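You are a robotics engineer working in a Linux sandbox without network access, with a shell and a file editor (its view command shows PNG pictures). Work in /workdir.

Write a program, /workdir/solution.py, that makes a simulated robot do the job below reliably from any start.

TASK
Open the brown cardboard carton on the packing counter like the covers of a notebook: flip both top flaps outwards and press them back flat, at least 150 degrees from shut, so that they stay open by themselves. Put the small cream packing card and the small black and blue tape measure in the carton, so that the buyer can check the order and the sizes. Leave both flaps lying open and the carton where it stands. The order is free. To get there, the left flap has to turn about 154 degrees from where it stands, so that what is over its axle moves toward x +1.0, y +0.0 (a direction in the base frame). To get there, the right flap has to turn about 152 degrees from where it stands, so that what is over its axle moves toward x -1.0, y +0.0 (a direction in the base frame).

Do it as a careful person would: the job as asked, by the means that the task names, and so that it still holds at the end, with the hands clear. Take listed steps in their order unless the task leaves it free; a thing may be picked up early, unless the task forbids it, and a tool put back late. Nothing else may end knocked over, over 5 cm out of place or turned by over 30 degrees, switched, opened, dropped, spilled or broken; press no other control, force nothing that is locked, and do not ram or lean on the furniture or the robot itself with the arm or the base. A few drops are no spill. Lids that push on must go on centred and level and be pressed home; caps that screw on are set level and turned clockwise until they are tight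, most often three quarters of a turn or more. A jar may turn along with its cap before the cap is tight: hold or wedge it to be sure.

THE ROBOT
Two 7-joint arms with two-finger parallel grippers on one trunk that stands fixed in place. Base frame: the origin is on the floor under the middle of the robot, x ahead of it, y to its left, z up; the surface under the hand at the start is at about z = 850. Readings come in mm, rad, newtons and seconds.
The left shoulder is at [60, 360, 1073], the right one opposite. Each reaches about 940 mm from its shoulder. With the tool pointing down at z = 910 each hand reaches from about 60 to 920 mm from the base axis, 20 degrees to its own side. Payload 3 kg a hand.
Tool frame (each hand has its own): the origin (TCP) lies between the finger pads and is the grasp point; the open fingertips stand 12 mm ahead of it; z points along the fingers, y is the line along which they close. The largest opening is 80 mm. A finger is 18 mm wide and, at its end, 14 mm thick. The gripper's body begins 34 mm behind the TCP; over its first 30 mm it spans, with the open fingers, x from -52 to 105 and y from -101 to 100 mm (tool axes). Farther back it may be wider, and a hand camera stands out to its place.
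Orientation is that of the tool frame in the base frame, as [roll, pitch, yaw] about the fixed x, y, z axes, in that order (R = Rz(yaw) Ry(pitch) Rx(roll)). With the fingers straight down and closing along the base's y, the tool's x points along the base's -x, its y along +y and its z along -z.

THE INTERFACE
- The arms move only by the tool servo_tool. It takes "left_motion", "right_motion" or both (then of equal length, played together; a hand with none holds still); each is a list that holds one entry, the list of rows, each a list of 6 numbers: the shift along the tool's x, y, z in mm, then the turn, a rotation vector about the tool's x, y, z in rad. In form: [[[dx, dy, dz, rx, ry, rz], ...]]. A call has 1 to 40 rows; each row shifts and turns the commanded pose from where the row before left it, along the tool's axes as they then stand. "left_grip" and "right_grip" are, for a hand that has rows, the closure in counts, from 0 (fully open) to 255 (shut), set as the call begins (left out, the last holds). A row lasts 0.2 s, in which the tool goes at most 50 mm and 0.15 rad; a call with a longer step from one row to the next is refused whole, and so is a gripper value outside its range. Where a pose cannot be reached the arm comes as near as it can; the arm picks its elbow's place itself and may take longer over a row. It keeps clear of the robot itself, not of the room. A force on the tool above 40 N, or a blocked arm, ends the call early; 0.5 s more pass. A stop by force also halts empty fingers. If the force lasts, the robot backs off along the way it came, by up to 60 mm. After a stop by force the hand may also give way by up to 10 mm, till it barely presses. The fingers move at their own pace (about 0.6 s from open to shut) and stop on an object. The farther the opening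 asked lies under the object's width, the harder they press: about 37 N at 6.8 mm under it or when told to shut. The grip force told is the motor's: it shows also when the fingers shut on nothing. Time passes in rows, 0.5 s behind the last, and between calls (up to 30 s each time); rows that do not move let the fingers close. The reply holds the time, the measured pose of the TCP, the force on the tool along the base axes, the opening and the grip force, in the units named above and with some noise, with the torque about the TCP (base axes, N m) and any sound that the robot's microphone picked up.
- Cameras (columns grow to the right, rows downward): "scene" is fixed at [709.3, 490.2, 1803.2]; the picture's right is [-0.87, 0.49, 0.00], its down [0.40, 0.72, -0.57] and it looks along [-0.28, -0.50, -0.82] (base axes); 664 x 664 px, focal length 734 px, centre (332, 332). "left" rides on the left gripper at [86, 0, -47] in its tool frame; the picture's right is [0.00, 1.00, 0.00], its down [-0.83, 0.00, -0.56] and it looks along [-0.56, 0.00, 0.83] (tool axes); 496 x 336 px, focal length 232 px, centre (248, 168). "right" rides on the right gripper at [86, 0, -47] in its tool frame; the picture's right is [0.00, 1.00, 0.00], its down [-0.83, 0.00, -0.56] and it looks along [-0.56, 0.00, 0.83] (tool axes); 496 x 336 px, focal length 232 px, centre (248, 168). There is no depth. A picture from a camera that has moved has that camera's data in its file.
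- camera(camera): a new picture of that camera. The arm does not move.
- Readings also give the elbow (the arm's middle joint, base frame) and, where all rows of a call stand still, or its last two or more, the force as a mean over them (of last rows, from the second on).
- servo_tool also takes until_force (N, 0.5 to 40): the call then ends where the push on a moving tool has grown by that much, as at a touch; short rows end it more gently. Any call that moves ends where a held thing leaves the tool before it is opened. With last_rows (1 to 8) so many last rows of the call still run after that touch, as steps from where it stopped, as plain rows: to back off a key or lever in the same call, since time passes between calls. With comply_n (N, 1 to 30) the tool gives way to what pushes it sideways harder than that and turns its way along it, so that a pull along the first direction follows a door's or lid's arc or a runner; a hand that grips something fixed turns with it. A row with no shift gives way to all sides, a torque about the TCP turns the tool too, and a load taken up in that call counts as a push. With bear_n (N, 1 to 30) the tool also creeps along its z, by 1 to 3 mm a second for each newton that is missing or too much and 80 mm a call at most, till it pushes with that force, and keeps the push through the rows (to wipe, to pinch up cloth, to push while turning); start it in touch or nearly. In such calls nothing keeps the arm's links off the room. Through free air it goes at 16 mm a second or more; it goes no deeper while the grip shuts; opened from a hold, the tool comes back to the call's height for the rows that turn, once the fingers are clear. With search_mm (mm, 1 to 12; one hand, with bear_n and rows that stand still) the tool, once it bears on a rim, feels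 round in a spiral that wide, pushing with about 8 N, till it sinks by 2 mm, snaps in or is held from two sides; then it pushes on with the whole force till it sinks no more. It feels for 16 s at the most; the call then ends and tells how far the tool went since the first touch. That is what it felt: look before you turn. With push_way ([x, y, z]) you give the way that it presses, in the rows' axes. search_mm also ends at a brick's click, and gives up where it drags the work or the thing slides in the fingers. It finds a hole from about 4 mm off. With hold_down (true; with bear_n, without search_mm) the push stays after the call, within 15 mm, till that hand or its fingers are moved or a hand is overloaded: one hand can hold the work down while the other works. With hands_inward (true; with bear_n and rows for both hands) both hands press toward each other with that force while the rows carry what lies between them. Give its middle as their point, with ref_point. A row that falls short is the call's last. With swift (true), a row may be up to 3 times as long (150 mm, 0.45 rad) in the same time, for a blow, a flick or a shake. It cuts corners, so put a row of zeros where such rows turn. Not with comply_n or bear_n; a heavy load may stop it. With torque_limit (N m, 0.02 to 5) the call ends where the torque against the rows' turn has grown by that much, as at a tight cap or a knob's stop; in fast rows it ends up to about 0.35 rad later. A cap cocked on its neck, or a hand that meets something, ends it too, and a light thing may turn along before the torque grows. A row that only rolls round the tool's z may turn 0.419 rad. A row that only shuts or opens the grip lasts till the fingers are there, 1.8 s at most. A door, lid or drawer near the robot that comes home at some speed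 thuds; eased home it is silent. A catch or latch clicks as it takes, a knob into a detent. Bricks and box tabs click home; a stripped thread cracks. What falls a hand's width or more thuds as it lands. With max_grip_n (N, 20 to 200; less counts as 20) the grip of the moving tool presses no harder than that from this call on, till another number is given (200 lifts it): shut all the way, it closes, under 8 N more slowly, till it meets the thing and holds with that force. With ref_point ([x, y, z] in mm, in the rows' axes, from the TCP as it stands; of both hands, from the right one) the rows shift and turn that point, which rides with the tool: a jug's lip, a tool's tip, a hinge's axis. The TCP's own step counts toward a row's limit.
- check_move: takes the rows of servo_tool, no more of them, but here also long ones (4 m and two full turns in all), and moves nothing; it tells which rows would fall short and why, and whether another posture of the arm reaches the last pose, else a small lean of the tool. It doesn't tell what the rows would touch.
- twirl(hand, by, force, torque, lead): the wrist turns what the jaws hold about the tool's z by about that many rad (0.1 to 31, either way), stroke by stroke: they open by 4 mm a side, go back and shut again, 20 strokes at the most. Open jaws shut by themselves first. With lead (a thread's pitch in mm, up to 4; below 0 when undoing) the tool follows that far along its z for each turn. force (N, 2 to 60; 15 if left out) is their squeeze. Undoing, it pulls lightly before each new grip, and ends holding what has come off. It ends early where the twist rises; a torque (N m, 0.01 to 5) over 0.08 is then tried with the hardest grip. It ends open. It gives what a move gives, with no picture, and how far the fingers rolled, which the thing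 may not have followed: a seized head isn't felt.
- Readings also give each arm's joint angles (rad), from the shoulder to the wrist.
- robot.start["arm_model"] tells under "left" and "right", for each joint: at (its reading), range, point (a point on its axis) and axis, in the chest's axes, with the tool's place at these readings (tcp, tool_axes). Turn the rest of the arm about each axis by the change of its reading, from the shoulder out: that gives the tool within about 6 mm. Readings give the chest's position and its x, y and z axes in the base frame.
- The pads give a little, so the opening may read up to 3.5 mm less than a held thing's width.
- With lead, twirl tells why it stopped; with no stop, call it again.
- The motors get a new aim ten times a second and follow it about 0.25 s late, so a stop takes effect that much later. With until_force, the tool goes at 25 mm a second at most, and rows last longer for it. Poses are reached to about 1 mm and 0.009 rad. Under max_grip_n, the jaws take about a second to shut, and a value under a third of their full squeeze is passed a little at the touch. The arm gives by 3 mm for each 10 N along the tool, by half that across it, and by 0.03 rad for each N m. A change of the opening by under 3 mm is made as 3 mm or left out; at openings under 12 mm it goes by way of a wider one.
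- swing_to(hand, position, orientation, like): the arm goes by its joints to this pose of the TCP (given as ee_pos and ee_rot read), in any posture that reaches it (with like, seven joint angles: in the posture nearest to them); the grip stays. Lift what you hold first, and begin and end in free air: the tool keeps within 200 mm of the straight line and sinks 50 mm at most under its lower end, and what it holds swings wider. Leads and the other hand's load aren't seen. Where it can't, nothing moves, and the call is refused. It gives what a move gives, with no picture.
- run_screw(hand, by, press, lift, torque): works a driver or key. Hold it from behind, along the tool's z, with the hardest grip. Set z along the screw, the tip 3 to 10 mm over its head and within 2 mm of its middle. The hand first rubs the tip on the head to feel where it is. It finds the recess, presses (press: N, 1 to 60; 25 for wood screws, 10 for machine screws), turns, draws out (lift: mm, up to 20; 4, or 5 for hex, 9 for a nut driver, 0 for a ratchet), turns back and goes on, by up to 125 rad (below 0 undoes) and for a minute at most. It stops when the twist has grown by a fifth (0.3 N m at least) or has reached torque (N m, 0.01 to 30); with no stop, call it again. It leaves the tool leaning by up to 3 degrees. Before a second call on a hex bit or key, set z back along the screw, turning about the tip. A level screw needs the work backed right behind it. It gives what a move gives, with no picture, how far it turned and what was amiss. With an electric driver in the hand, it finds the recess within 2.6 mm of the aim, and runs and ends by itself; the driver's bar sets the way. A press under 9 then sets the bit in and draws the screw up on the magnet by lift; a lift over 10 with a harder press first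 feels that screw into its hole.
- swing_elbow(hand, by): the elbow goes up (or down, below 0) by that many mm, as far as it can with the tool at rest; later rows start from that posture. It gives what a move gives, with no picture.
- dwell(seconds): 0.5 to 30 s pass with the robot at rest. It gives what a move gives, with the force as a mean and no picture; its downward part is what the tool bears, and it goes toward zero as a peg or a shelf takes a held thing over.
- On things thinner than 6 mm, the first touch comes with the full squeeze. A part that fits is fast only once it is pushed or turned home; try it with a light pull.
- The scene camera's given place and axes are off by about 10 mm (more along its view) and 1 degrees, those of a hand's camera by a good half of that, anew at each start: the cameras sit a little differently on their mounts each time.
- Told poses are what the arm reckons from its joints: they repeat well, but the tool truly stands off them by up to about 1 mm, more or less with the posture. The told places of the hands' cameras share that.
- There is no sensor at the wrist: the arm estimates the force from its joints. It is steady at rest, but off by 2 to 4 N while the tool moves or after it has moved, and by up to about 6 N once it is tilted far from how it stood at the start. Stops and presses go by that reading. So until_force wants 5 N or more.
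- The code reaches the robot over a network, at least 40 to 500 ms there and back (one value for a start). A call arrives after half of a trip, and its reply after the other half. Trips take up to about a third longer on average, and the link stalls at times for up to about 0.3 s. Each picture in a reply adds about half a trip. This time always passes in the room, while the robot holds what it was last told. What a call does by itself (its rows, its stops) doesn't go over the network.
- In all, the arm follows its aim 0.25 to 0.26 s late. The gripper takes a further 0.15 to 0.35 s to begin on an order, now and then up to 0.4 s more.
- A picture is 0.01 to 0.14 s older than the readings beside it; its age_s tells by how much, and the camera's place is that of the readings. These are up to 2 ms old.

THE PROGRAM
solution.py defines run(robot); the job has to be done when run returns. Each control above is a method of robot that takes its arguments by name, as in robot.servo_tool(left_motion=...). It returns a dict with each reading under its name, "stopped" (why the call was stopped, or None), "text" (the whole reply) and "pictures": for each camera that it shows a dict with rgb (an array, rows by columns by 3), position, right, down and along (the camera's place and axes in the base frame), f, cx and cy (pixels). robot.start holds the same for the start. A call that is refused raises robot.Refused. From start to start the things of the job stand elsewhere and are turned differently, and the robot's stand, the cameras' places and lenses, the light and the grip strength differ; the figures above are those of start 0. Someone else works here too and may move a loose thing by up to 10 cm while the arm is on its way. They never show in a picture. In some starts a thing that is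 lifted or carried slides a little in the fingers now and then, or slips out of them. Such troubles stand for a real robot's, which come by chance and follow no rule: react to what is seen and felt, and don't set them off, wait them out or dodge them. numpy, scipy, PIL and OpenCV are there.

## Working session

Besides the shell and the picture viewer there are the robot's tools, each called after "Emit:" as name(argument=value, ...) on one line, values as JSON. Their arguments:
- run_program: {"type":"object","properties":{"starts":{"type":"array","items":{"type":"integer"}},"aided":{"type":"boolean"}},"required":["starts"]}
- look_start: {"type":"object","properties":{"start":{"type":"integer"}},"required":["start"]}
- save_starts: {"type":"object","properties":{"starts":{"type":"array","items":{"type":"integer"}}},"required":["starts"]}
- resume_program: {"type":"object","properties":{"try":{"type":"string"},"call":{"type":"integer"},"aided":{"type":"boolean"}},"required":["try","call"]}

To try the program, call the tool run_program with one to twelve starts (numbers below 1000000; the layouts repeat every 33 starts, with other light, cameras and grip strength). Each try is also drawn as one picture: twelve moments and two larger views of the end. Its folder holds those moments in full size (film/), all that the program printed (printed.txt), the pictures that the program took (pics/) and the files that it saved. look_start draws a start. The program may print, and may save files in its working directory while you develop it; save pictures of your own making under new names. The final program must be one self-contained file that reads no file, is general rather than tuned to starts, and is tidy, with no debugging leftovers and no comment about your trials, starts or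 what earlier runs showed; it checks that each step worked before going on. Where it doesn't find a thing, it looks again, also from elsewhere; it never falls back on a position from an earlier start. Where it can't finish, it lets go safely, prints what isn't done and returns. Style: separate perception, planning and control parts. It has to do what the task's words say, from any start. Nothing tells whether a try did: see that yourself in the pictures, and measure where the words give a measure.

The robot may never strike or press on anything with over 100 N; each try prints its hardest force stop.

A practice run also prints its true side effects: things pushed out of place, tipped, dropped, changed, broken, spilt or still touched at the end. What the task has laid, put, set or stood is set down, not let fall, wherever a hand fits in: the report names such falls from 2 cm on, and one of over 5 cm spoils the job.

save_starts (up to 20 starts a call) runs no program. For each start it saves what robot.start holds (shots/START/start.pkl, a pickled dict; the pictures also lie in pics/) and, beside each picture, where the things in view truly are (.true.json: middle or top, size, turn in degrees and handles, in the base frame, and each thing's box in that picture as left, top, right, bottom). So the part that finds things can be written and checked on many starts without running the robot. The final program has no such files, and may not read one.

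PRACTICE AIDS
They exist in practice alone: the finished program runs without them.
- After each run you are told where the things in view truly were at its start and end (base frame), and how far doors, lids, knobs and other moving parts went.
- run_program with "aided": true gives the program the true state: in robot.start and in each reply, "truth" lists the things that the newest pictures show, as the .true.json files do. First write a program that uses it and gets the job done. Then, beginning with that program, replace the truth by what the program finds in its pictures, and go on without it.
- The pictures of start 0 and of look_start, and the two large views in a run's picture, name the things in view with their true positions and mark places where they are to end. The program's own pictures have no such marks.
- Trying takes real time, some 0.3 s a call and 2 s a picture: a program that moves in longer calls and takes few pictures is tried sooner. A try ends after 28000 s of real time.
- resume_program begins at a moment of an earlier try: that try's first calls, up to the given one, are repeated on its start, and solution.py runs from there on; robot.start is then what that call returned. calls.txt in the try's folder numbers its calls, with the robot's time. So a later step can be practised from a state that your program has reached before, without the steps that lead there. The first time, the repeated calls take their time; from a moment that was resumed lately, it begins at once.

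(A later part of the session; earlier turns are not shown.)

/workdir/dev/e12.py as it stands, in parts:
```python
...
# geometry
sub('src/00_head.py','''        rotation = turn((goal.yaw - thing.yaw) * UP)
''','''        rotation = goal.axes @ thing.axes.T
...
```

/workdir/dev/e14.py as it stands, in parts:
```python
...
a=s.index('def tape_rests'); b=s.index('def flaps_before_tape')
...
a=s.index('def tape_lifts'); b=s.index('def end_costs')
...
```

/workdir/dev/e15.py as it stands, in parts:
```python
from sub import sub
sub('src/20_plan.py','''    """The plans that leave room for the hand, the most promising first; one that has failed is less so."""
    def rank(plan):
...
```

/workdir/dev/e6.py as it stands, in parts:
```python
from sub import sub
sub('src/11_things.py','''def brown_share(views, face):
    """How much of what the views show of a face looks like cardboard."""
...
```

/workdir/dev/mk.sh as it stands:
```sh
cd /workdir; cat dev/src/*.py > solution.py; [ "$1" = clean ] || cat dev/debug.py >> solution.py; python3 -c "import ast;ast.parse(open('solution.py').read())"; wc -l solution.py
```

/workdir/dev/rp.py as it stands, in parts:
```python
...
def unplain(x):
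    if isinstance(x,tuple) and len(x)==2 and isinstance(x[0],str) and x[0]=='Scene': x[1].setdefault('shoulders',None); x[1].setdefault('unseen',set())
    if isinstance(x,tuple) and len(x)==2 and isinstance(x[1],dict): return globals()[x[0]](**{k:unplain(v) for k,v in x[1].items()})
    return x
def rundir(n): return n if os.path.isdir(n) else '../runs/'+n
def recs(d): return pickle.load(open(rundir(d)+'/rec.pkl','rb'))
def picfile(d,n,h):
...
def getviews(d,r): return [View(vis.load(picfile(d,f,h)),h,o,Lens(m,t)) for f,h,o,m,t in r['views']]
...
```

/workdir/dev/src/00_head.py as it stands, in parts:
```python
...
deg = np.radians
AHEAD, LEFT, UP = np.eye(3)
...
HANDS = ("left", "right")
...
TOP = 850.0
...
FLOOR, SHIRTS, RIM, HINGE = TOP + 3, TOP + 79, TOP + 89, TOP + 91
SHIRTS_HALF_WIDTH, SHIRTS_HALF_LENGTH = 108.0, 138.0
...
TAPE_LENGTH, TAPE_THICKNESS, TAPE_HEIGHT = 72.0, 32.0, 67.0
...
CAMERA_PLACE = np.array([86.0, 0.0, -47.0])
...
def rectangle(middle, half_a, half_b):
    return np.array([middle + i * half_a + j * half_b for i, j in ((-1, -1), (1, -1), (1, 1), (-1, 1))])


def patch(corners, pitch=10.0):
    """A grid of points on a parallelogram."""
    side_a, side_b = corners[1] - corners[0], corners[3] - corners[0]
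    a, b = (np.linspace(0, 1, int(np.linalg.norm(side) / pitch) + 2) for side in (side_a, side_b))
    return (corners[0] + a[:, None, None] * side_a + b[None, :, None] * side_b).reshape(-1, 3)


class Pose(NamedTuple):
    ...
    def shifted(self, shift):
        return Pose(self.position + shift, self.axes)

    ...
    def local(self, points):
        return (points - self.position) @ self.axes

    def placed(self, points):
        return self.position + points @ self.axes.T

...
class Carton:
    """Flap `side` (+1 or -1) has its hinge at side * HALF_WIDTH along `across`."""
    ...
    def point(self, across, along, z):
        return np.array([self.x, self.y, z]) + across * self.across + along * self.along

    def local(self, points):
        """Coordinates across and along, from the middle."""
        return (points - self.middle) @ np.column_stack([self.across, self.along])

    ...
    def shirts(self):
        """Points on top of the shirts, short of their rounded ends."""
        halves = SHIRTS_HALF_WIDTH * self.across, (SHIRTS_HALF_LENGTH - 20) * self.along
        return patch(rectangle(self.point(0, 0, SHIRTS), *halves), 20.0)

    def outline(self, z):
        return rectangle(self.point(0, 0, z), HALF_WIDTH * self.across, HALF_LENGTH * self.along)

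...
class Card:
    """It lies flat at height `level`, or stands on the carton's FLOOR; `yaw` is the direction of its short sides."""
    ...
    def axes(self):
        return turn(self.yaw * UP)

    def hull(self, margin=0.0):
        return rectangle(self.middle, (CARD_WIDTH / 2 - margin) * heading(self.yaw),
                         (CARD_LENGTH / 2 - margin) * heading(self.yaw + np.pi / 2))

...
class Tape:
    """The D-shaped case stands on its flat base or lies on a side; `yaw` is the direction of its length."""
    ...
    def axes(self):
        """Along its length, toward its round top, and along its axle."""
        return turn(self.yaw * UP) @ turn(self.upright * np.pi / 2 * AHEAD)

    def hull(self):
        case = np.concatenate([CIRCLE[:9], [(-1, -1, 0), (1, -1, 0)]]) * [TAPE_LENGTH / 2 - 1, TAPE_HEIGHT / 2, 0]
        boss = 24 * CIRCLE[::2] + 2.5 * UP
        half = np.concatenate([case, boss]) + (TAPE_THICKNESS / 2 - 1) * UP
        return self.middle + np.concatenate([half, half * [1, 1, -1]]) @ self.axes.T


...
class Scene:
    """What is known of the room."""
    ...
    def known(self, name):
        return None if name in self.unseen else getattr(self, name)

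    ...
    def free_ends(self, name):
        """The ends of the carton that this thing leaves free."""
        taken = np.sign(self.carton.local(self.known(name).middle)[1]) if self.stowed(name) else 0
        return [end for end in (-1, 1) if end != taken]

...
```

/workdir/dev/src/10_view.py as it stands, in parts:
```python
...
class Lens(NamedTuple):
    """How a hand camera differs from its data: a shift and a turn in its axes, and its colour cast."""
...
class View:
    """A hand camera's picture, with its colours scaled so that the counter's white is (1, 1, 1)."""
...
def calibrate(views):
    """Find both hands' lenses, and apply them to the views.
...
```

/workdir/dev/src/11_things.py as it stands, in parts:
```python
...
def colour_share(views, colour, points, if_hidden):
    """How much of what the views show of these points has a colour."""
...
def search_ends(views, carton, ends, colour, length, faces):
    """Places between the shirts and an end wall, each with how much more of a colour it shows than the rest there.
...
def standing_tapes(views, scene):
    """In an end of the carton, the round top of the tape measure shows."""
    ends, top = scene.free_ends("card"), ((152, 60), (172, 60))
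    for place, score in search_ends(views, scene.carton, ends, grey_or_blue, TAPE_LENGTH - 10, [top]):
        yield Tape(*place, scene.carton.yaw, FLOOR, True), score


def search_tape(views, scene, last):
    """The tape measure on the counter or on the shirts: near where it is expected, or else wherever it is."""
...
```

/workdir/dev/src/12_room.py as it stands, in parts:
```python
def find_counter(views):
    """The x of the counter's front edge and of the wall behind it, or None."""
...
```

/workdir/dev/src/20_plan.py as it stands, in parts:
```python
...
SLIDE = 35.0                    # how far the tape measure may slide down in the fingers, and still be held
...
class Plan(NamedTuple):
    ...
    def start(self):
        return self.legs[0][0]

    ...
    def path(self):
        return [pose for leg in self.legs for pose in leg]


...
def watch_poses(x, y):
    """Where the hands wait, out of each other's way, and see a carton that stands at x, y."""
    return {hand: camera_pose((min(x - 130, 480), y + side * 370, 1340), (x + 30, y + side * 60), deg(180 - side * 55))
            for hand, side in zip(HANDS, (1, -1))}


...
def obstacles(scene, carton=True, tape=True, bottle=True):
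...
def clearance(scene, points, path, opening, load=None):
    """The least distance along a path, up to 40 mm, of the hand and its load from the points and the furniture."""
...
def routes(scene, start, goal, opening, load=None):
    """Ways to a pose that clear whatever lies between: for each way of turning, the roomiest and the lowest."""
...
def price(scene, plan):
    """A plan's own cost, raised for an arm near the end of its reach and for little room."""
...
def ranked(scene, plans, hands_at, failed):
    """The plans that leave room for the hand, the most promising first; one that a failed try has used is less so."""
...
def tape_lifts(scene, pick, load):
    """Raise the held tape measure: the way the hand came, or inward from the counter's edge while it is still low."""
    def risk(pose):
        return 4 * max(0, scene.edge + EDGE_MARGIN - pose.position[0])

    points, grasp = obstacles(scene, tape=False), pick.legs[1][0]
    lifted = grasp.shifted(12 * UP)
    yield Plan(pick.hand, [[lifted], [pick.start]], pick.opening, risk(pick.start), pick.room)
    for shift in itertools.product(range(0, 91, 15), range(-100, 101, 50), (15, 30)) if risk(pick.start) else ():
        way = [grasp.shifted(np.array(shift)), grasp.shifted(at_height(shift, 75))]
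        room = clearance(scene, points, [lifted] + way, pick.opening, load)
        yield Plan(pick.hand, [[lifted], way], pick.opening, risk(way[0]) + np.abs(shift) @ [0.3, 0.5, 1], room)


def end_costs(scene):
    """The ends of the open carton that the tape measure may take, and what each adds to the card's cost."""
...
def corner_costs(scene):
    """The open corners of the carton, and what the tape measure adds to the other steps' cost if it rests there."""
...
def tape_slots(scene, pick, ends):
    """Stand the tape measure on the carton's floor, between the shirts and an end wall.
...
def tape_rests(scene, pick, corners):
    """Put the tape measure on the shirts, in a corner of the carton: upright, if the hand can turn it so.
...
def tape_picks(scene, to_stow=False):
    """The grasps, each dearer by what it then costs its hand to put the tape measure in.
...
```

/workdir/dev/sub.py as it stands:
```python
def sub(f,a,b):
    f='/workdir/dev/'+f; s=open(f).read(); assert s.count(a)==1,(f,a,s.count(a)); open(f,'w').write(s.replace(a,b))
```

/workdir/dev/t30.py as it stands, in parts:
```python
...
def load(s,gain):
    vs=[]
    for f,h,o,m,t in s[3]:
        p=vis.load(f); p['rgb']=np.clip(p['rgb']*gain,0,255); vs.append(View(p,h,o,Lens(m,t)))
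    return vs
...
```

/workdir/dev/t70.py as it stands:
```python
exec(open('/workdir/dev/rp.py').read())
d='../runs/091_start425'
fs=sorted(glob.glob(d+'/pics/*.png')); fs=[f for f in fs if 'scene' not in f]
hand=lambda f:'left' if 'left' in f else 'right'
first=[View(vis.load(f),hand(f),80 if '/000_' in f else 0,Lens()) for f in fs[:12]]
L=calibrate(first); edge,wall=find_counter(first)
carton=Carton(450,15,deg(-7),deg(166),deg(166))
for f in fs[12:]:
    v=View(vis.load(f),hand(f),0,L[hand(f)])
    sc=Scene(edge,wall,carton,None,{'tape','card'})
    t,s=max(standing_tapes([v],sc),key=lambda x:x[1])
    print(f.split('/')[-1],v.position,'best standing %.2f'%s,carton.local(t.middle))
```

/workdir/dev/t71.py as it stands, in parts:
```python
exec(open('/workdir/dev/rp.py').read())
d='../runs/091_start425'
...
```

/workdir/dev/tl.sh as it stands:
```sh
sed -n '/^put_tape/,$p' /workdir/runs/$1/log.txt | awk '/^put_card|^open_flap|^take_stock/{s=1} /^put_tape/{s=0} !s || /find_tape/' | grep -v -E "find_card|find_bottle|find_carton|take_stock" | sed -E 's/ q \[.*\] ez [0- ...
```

View /workdir/dev/z425.png

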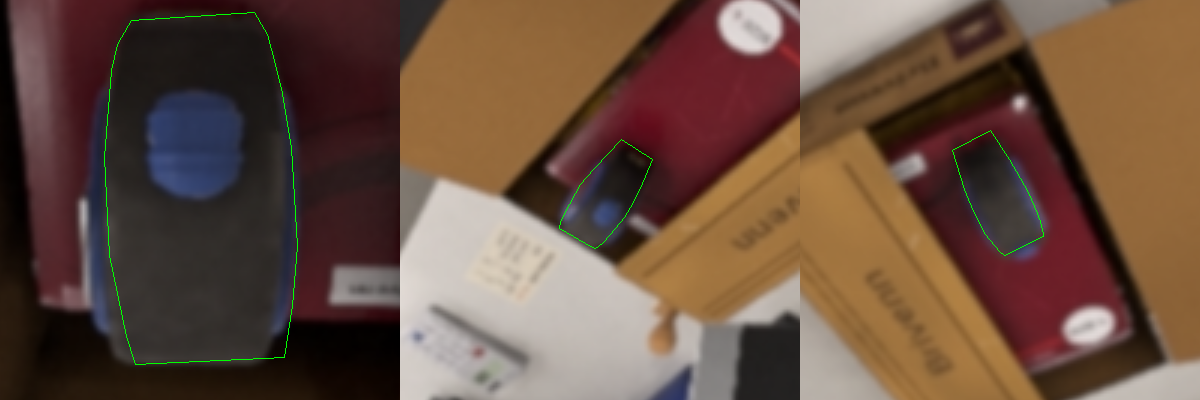

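```bash
cd /workdir; nproc; cat > dev/t72.py <<'E'
exec(open('/workdir/dev/rp.py').read())
from multiprocessing import Pool
def hem(carton,end,back,half):
    return patch(rectangle(carton.point(0,end*(SHIRTS_HALF_LENGTH-back),SHIRTS),(SHIRTS_HALF_WIDTH-8)*carton.across,half*carton.along),4.0)
def one(d):
    out=[]
    try: R=recs(d)
    except Exception: return out
    for i,r in enumerate(R):
        if r['fn'] not in('find_tape','find_card') or len(r['views'])>2: continue
        try: a=[unplain(x) for x in r['args']]
        except Exception: continue
        sc=a[0]; t=unplain(r['res']) if r['fn']=='find_tape' else sc.known('tape')
        if not t or t.level==TOP: continue
        if r['fn']=='find_card' and t.level==SHIRTS: continue
        for v in getviews(d,r):
            for end in (-1,1):
                s=max(x[1] for x in search_ends([v],sc.carton,[end],grey_or_blue,TAPE_LENGTH-10,[((152,60),(172,60))]))
                if s>0.45:
                    out.append((d.split('/')[-1],i,r['fn'],t.level==FLOOR,np.sign(sc.carton.local(t.middle)[1])==end,v.position[2],s,[colour_share([v],grey_or_blue,hem(sc.carton,end,b,h),0) for b,h in((25,15),(35,15),(30,10))]))
    return out
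ds=[d for d in sorted(glob.glob('../runs/0[78]*')) if os.path.exists(d+'/rec.pkl') and d[8:11]>='074']
with Pool(4) as p: res=[x for o in p.map(one,ds) for x in o]
pickle.dump(res,open('t72.pkl','wb'))
for name,sel in (('gap',[x for x in res if x[3] and x[4]]),('gap-other end',[x for x in res if x[3] and not x[4]]),('shirts',[x for x in res if not x[3]])):
    print(name,len(sel))
    if sel:
        H=np.array([x[7] for x in sel]); print(np.round(np.percentile(H,[0,5,25,50,75,95,99,100],axis=0).T*100,1).tolist()); print(' score',np.round(np.percentile([x[6] for x in sel],[0,25,50,75,100]),2).tolist())
for x in sorted([x for x in res if x[3] and x[4]],key=lambda x:-x[7][0])[:6]: print(x[:3],round(x[5]),round(x[6],2),np.round(x[7],3).tolist())
for x in sorted([x for x in res if not x[3]],key=lambda x:x[7][0])[:6]: print(x[:3],round(x[5]),round(x[6],2),np.round(x[7],3).tolist())
E
timeout 550 python3 dev/t72.py
```

```text
2
gap 176
[[0.0, 0.0, 0.0, 0.0, 0.0, 0.0, 0.3, 0.4], [0.0, 0.0, 0.0, 0.0, 0.0, 0.0, 0.3, 0.9], [0.0, 0.0, 0.0, 0.0, 0.0, 0.0, 0.4, 0.5]]
 score [0.46, 0.8, 0.86, 0.91, 0.97]
gap-other end 19
[[0.0, 0.0, 0.0, 0.0, 0.0, 0.2, 1.4, 1.8], [0.0, 0.0, 0.0, 0.0, 0.0, 0.1, 1.1, 1.3], [0.0, 0.0, 0.0, 0.0, 0.0, 0.2, 1.8, 2.2]]
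 score [0.46, 0.48, 0.5, 0.61, 0.86]
shirts 8
[[29.9, 30.3, 32.6, 40.6, 47.1, 56.6, 60.1, 61.0], [27.2, 27.5, 28.8, 35.9, 43.1, 47.2, 47.8, 48.0], [29.2, 29.6, 31.2, 38.3, 45.9, 56.2, 59.6, 60.5]]
 score [0.47, 0.66, 0.75, 0.83, 0.96]
('077_start266', 23, 'find_tape') 1099 0.74 [0.004000000189989805, 0.008999999612569809, 0.004999999888241291]
('087_start343', 41, 'find_card') 1353 0.8 [0.003000000026077032, 0.0, 0.0]
('075_start273', 22, 'find_tape') 1088 0.97 [0.003000000026077032, 0.0, 0.0]
('088_start364', 23, 'find_tape') 1098 0.96 [0.0020000000949949026, 0.003000000026077032, 0.0]
('078_start286', 31, 'find_tape') 1104 0.91 [0.0020000000949949026, 0.003000000026077032, 0.004000000189989805]
('082_start318', 16, 'find_tape') 1099 0.94 [0.0020000000949949026, 0.0, 0.003000000026077032]
('077_start268', 11, 'find_tape') 1099 0.92 [0.29899999499320984, 0.28999999165534973, 0.2919999957084656]
('088_start334', 11, 'find_tape') 1085 0.96 [0.3100000023841858, 0.30399999022483826, 0.3140000104904175]
('087_start357', 33, 'find_tape') 1098 0.78 [0.3310000002384186, 0.2720000147819519, 0.3050000071525574]
('075_start281', 21, 'find_tape') 1113 0.8 [0.35199999809265137, 0.28200000524520874, 0.3240000009536743]
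('075_start293', 18, 'find_tape') 1336 0.7 [0.46000000834465027, 0.41499999165534973, 0.4410000145435333]
('075_start293', 13, 'find_tape') 1335 0.72 [0.4659999907016754, 0.421999990940094, 0.45100000500679016]
```

```bash
cd /workdir/dev; python3 - <<'E'
exec(open('sub.py').read())
sub('src/11_things.py','''    """In an end of the carton, the round top of the tape measure shows."""
    ends, top = scene.free_ends("card"), ((152, 60), (172, 60))
    for place, score in search_ends(views, scene.carton, ends, grey_or_blue, TAPE_LENGTH - 10, [top]):
        yield Tape(*place, scene.carton.yaw, FLOOR, True), score
''','''    """In an end of the carton, the round top of the tape measure shows; from there it hides nothing of the shirts."""
    carton, top = scene.carton, ((152, 60), (172, 60))
    for view, end in itertools.product(views, scene.free_ends("card")):
        if colour_share([view], grey_or_blue, carton.hem(end), 0) < 0.08:
            for place, score in search_ends([view], carton, [end], grey_or_blue, TAPE_LENGTH - 10, [top]):
                yield Tape(*place, carton.yaw, FLOOR, True), score
''')
sub('src/00_head.py','''    def outline(self, z):
''','''    def hem(self, end):
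        """Points on top of the shirts, in a strip at one of their ends."""
        middle = self.point(0, end * (SHIRTS_HALF_LENGTH - 25), SHIRTS)
        return patch(rectangle(middle, (SHIRTS_HALF_WIDTH - 8) * self.across, 15 * self.along), 4.0)

    def outline(self, z):
''')
E
cd ..; sed -i 's/t,s=max(standing_tapes(\[v\],sc),key=lambda x:x\[1\])/t,s=max(standing_tapes([v],sc),key=lambda x:x[1],default=(carton,-1))/' dev/t70.py; python3 dev/t70.py | grep -E "^(058|063|068|081|099|203)"; python3 - <<'E'
import pickle,numpy as np
res=pickle.load(open('/workdir/dev/t72.pkl','rb'))
for x in res:
    if x[3] and not x[4] and x[6]>0.6: print(x[:3],round(x[5]),round(x[6],2))
E
```

```text
058_left.png [ 388.3   -7.7 1102.7] best standing -0.50 [-84. 163.]
063_left.png [ 321.8  380.5 1337.4] best standing -0.01 [-84. 163.]
068_right.png [ 485.3   41.5 1158.4] best standing -0.00 [-84. 163.]
081_left.png [ 321.8  380.4 1337.4] best standing -0.01 [-84. 163.]
099_left.png [ 321.7  380.5 1337.4] best standing -0.01 [-84. 163.]
203_left.png [ 322.4  380.  1334.8] best standing 0.44 [-20. 163.]
('075_start264', 31, 'find_card') 1113 0.63
('076_start312', 41, 'find_card') 1135 0.6
('077_start265', 41, 'find_card') 1115 0.65
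('078_start280', 28, 'find_card') 1117 0.7
('082_start326', 33, 'find_card') 1155 0.86
('088_start346', 46, 'find_card') 1109 0.61
```

```bash
cd /workdir; sh dev/mk.sh; cp -r dev/src dev/old/src_092
```

```text
2171 solution.py
```

Emit:
run_program(starts=[425,400])

```text
start 425: the program ran to its end; ended at 291 s after 166 calls; force stops 0; side effects: none; picture: runs/092_start425/film.png
truly, at the start (base frame, mm): left flap middle [510.0, 8.0, 952.0], turned to 10.8 degrees (shut 0.0, open 170.0); right flap middle [387.0, 22.0, 954.0], turned to 12.9 degrees (shut 0.0, open 170.0); packing card middle [360.0, -370.0, 850.0], turned -90.0 degrees; unsealed red-marked Brivenn t-shirt carton middle [449.0, 15.0, 895.0], turned 173.0 degrees; tape measure middle [650.0, 270.0, 883.0], turned 29.0 degrees; lid middle [750.0, 150.0, 1060.0], turned -90.0 degrees; iron plug middle [835.0, 490.0, 1050.0], turned -90.0 degrees; water bottle middle [750.0, 150.0, 956.0], turned -90.0 degrees; rubber stamp middle [530.0, -280.0, 889.0], turned -90.0 degrees; bagged t-shirt middle [447.0, 13.0, 917.0]; tumbler middle [750.0, 270.0, 896.0], turned -90.0 degrees; bagged t-shirt middle [448.0, 16.0, 892.0]; pen pot middle [760.0, 410.0, 899.0], turned -90.0 degrees; ink pad middle [710.0, -270.0, 858.0], turned -90.0 degrees
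truly, at the end (base frame, mm): left flap middle [623.0, -7.0, 955.0], turned to 165.7 degrees (shut 0.0, open 170.0); right flap middle [277.0, 37.0, 953.0], turned to 167.8 degrees (shut 0.0, open 170.0); packing card middle [466.0, 180.0, 888.0], turned 173.0 degrees; unsealed red-marked Brivenn t-shirt carton middle [450.0, 15.0, 895.0], turned 173.0 degrees; tape measure middle [429.0, -148.0, 887.0], turned 173.0 degrees
truly, parts that move: left flap turns from 0 (shut) to 170 (open) degrees: 10.8 at the start, 1.5 to 165.7 on the way, 165.7 at the end; right flap turns from 0 (shut) to 170 (open) degrees: 12.9 at the start, 12.9 to 167.8 on the way, 167.8 at the end; cash box key turns from 0 (shut) to 90 (open) degrees: 0 at the start, 0 to 0 on the way, 0 at the end; cash box lid turns from 0 (shut) to 105 (open) degrees: -0 at the start, -0 to -0 on the way, -0 at the end; top packing counter drawer slides from 0 (shut) to 488 (open) mm: 0 at the start, 0 to 0 on the way, 0 at the end
Done.

start 400: the program ran to its end; ended at 281 s after 155 calls; force stops 0; side effects: none; picture: runs/092_start400/film.png
truly, at the start (base frame, mm): left flap middle [596.0, 57.0, 952.0], turned to 10.8 degrees (shut 0.0, open 170.0); right flap middle [472.0, 63.0, 954.0], turned to 12.9 degrees (shut 0.0, open 170.0); packing card middle [410.0, -420.0, 850.0], turned -90.0 degrees; unsealed red-marked Brivenn t-shirt carton middle [534.0, 60.0, 895.0], turned 177.0 degrees; tape measure middle [344.0, 210.0, 883.0], turned 18.0 degrees; lid middle [800.0, 100.0, 1060.0], turned -90.0 degrees; rubber stamp middle [580.0, -330.0, 889.0], turned -90.0 degrees; ink pad middle [760.0, -320.0, 858.0], turned -90.0 degrees; tape dispenser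 middle [810.0, -120.0, 886.0], turned -90.0 degrees; iron plug middle [885.0, 440.0, 1050.0], turned -90.0 degrees; bagged t-shirt middle [532.0, 58.0, 917.0]; water bottle middle [800.0, 100.0, 956.0], turned -90.0 degrees; bagged t-shirt middle [533.0, 61.0, 892.0]; tumbler middle [800.0, 220.0, 896.0], turned -90.0 degrees
truly, at the end (base frame, mm): left flap middle [707.0, 49.0, 954.0], turned to 166.8 degrees (shut 0.0, open 170.0); right flap middle [358.0, 70.0, 954.0], turned to 166.7 degrees (shut 0.0, open 170.0); packing card middle [495.0, -104.0, 888.0], turned -3.0 degrees; unsealed red-marked Brivenn t-shirt carton middle [532.0, 60.0, 895.0], turned 177.0 degrees; tape measure middle [542.0, 225.0, 887.0], turned -4.0 degrees; rubber stamp middle [580.0, -330.0, 889.0], turned -90.0 degrees
truly, parts that move: left flap turns from 0 (shut) to 170 (open) degrees: 10.8 at the start, 10.8 to 166.8 on the way, 166.8 at the end; right flap turns from 0 (shut) to 170 (open) degrees: 12.9 at the start, -0 to 166.7 on the way, 166.7 at the end; cash box key turns from 0 (shut) to 90 (open) degrees: 0 at the start, 0 to 0 on the way, 0 at the end; cash box lid turns from 0 (shut) to 105 (open) degrees: -0 at the start, -0 to -0 on the way, -0 at the end; iron heat dial turns from 0 (shut) to 270 (open) degrees: 0 at the start, 0 to 0 on the way, 0 at the end; top packing counter drawer slides from 0 (shut) to 488 (open) mm: 0 at the start, 0 to 0 on the way, 0 at the end
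Done.
```

```bash
cd /workdir; cat > dev/t73.py <<'E'
exec(open('/workdir/dev/rp.py').read())
d='../runs/090_start400'
fs=sorted(glob.glob(d+'/pics/*.png')); fs=[f for f in fs if 'scene' not in f]
hand=lambda f:'left' if 'left' in f else 'right'
first=[View(vis.load(f),hand(f),80 if '/000_' in f else 0,Lens()) for f in fs[:12]]
L=calibrate(first); edge,wall=find_counter(first); print(edge,wall)
calls=[l.split() for l in open(d+'/calls.txt')]; cams=[(c[0],c[1]) for c in calls if c[3]=='camera']
last=Tape(344,210,deg(18),TOP,True)
for f,c in list(zip(fs[2:],cams))[10:]:
    t=float(c[1])
    if t>470: break
    carton=Carton(532,60,deg(-3),deg(166 if t>60 else 11),deg(166 if t>130 else 12))
    pic=vis.load(f); far=pic['position'][2]>1300
    if far and hand(f)=='right' or (not far and pic['position'][1]<-200): continue
    v=View(pic,hand(f),0 if far else 80,L[hand(f)])
    r=search_tape([v],Scene(edge,wall,carton,None,{'tape','card'}),last); last=r or last
    print(c,f.split('/')[-1],v.position.round(),r and (r.middle.round(),round(np.degrees(r.yaw)),r.upright))
E
python3 dev/t73.py | sed 's/array//; s/np.//g' | cut -c1-110; awk '$2>128 && $2<262' runs/090_start400/calls.txt | awk '{printf "%s:%s%s ", $1, int($2), substr($4,1,2)}' | cut -c1-1500
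```

```text
295.9945826248131 896.0
('18', '46.1') 022_right.png [ 573.   59. 1159.] None
('29', '66.1') 036_left.png [ 401.  425. 1338.] (([345., 213., 884.]), 23, True)
('33', '79.3') 041_right.png [ 264.  178. 1012.] (([346., 211., 884.]), 17, True)
('38', '89.4') 048_right.png [262. 186. 937.] (([347., 203., 884.]), -2, True)
('47', '104.7') 060_left.png [ 403.  434. 1338.] (([402., 309., 884.]), 21, True)
('51', '114.3') 065_left.png [ 497.   61. 1149.] (([402., 308., 884.]), 17, True)
('62', '132.8') 078_left.png [ 404.  434. 1337.] (([403., 309., 884.]), 21, True)
('66', '143.4') 084_left.png [ 418.  268. 1040.] (([401., 309., 884.]), 19, True)
('70', '152.5') 089_left.png [426. 242. 974.] (([401., 307., 884.]), 14, True)
('82', '179.5') 103_left.png [ 395.  438. 1337.] (([405., 309., 884.]), 20, True)
('86', '190.8') 108_left.png [ 428.  250. 1028.] (([404., 308., 884.]), 17, True)
('90', '199.5') 113_left.png [429. 231. 955.] None
('95', '210.8') 119_left.png [ 395.  437. 1337.] (([405., 309., 884.]), 21, True)
('99', '221.3') 124_right.png [ 427.  251. 1024.] (([403., 309., 884.]), 17, True)
('104', '231.9') 129_right.png [426. 235. 951.] None
('158', '270.3') 186_left.png [ 396.  436. 1338.] (([406., 309., 884.]), 20, True)
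('173', '294.6') 203_left.png [ 396.  436. 1338.] (([406., 309., 884.]), 20, True)
('212', '355.5') 245_left.png [ 395.  435. 1337.] (([406., 309., 884.]), 20, True)
('218', '369.6') 252_right.png [ 453.  -96. 1116.] None
('225', '380.3') 259_left.png [ 396.  436. 1339.] (([406., 309., 884.]), 20, True)
('229', '390.2') 264_left.png [ 423.  268. 1040.] (([405., 309., 884.]), 18, True)
('233', '397.7') 268_left.png [429. 242. 970.] (([404., 307., 884.]), 13, True)
('240', '411.8') 276_left.png [ 396.  435. 1338.] (([410., 330., 866.]), 332, False)
('244', '418.8') 280_left.png [ 410.  324. 1020.] (([409., 331., 866.]), 332, False)
('248', '424.7') 284_left.png [387. 287. 958.] (([408., 331., 866.]), 332, False)
('260', '449.8') 297_left.png [ 477.  160. 1095.] (([478., 156., 945.]), 176, False)
('264', '456.2') 301_left.png [ 396.  435. 1339.] (([479., 156., 945.]), 183, False)
('268', '463.8') 306_right.png [ 476.   29. 1016.] (([478., 158., 945.]), 179, False)
59:128se 60:129ch 61:132se 62:132ca 63:133ca 64:136ch 65:143se 66:143ca 67:147ch 68:148se 69:152se 70:152ca 71:155se 72:155ch 73:158se 74:160se 75:162se 76:167se 77:168se 78:171se 79:171ch 80:177se 81:179se 82:179ca 83:179ca 84:183ch 85:190se 86:190ca 87:194ch 88:195se 89:199se 90:199ca 91:202se 92:202ch 93:208se 94:210se 95:210ca 96:211ca 97:215ch 98:221se 99:221ca 100:224ch 101:225se 102:227se 103:231se 104:231ca 105:234se 106:235ch 107:237se 108:237ch 109:238ch 110:238ch 111:238ch 112:238ch 113:239ch 114:239ch 115:239ch 116:240ch 117:240ch 118:240ch 119:240ch 120:241ch 121:241ch 122:241ch 123:242ch 124:242ch 125:242ch 126:242ch 127:243ch 128:243ch 129:243ch 130:244ch 131:244ch 132:244ch 133:244ch 134:245ch 135:245ch 136:245ch 137:246ch 138:246ch 139:246ch 140:246ch 141:247ch 142:247ch 143:247ch 144:248ch 145:248ch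 146:248ch 147:248ch 148:249se 149:251se 150:256se 151:257se 152:258ch 153:260se 
```

```bash
cd /workdir; cat > dev/t74.py <<'E'
exec(open('/workdir/dev/rp.py').read())
R=recs('092_start400'); sc=[unplain(r['args'][0]) for r in R if r['fn']=='find_card'][-1]
sc.unseen=set(); sc.card=Card(410,-420,0,TOP)
sc.carton=Carton(532,60,deg(-3),deg(167),deg(166)); sc.tape=Tape(401,309,deg(19),TOP,True)
hands=watch_poses(532,60)
picks=ranked(sc,tape_picks(sc),hands,[])
for pick in picks[:4]:
    grasp=pick.legs[1][0]; print('pick',pick.hand,pick.start.position,'cam',pick.start.placed(CAMERA_PLACE),'z',np.round(grasp.axes[:,2],2).tolist(),round(price(sc,pick)),round(pick.room),pick.opening)
    s=replace(sc,unseen={'tape'})
    places=[*tape_slots(s,pick,end_costs(s)),*tape_rests(s,pick,corner_costs(s))]
    load=grasp.local(np.concatenate([sc.tape.hull(),sc.tape.hull()-SLIDE*UP]))
    lift=ranked(s,tape_lifts(s,pick,load),{h:grasp for h in HANDS},[])[0]; at=lift.path[-1]
    room=partial(clearance,s,obstacles(s),opening=70.,load=load)
    print('  lift',at.position,'room at',round(room([at]),1),'up',round(room([at,at.shifted(100*UP)]),1),'places',len(places),len([p for p in places if p.room>0]))
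    for p in ranked(s,places,{h:at for h in HANDS},[])[:3]: print('    ',p.start.position,round(price(s,p)),'goal room',round(room([p.start]),1),'routes',len(list(routes(s,at,p.start,70.,load))))
E
python3 dev/t74.py
```

```text
pick left [392.6 333.3 970.5] cam [ 413.7  272.  1044.1] z [0.11, -0.32, -0.94] 175 21 80.0
  lift [416. 309. 975.] room at 10.2 up 5.0 places 20 18
     [ 540.3  217.8 1044. ] 76 goal room 22.9 routes 2
     [ 523.7  -97.8 1044. ] 172 goal room 22.9 routes 2
     [ 481.5  166.8 1049. ] 279 goal room 30.1 routes 2
pick left [392.6 333.3 966.5] cam [ 413.7  272.  1040.1] z [0.11, -0.32, -0.94] 180 17 80.0
  lift [416. 309. 971.] room at 10.2 up 5.0 places 20 18
     [ 540.3  217.8 1040. ] 86 goal room 22.9 routes 2
     [ 523.7  -97.8 1040. ] 181 goal room 22.9 routes 2
     [ 481.5  166.8 1045. ] 278 goal room 30.1 routes 2
pick left [395.9 323.7 965.4] cam [ 420.1  253.4 1029.2] z [0.07, -0.2, -0.98] 187 8 80.0
  lift [431. 309. 967.] room at 16.2 up 16.0 places 20 18
     [ 540.3  217.8 1036. ] 82 goal room 22.1 routes 2
     [ 523.7  -97.8 1036. ] 213 goal room 22.1 routes 2
     [ 480.5  146.8 1041. ] 290 goal room 40.0 routes 2
pick left [395.9 323.7 969.4] cam [ 420.1  253.4 1033.2] z [0.07, -0.2, -0.98] 192 12 80.0
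  lift [431. 309. 971.] room at 16.2 up 16.0 places 20 18
     [ 540.3  217.8 1040. ] 81 goal room 22.1 routes 2
     [ 523.7  -97.8 1040. ] 213 goal room 22.1 routes 2
     [ 480.5  146.8 1045. ] 290 goal room 40.0 routes 2
```

```bash
cd /workdir/dev; python3 - <<'E'
exec(open('sub.py').read())
sub('src/20_plan.py','''        room = clearance(scene, points, [lifted] + way, pick.opening, load)
''','''        room = clearance(scene, points, [lifted, *way, way[1].shifted(60 * UP)], pick.opening, load)
''')
E
cd ..; python3 dev/t74.py | grep -E "pick|lift"; sh dev/mk.sh clean; awk 'length>120{print FILENAME": "FNR": "length}' solution.py; cp solution.py dev/old/solution_093.py; cp -r dev/src dev/old/src_093; md5sum solution.py; diff dev/old/solution_089.py solution.py
```

```text
pick left [392.6 333.3 970.5] cam [ 413.7  272.  1044.1] z [0.11, -0.32, -0.94] 175 21 80.0
  lift [416. 359. 975.] room at 40.0 up 40.0 places 20 18
pick left [392.6 333.3 966.5] cam [ 413.7  272.  1040.1] z [0.11, -0.32, -0.94] 180 17 80.0
  lift [416. 359. 971.] room at 40.0 up 40.0 places 20 18
pick left [395.9 323.7 965.4] cam [ 420.1  253.4 1029.2] z [0.07, -0.2, -0.98] 187 8 80.0
  lift [431. 309. 967.] room at 16.2 up 16.0 places 20 18
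pick left [395.9 323.7 969.4] cam [ 420.1  253.4 1033.2] z [0.07, -0.2, -0.98] 192 12 80.0
  lift [431. 309. 971.] room at 16.2 up 16.0 places 20 18
2078 solution.py
26ae8f719bce3e5c093b13c052396817  solution.py
217a218,222
>     def hem(self, end):
>         """Points on top of the shirts, in a strip at one of their ends."""
>         middle = self.point(0, end * (SHIRTS_HALF_LENGTH - 25), SHIRTS)
>         return patch(rectangle(middle, (SHIRTS_HALF_WIDTH - 8) * self.across, 15 * self.along), 4.0)
> 
820,823c825,830
<     """In an end of the carton, the round top of the tape measure shows."""
<     ends, top = scene.free_ends("card"), ((152, 60), (172, 60))
<     for place, score in search_ends(views, scene.carton, ends, grey_or_blue, TAPE_LENGTH - 10, [top]):
<         yield Tape(*place, scene.carton.yaw, FLOOR, True), score
---
>     """In an end of the carton, the round top of the tape measure shows; from there it hides nothing of the shirts."""
>     carton, top = scene.carton, ((152, 60), (172, 60))
>     for view, end in itertools.product(views, scene.free_ends("card")):
>         if colour_share([view], grey_or_blue, carton.hem(end), 0) < 0.08:
>             for place, score in search_ends([view], carton, [end], grey_or_blue, TAPE_LENGTH - 10, [top]):
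>                 yield Tape(*place, carton.yaw, FLOOR, True), score
1313c1320
<         room = clearance(scene, points, [lifted] + way, pick.opening, load)
---
>         room = clearance(scene, points, [lifted, *way, way[1].shifted(60 * UP)], pick.opening, load)
```

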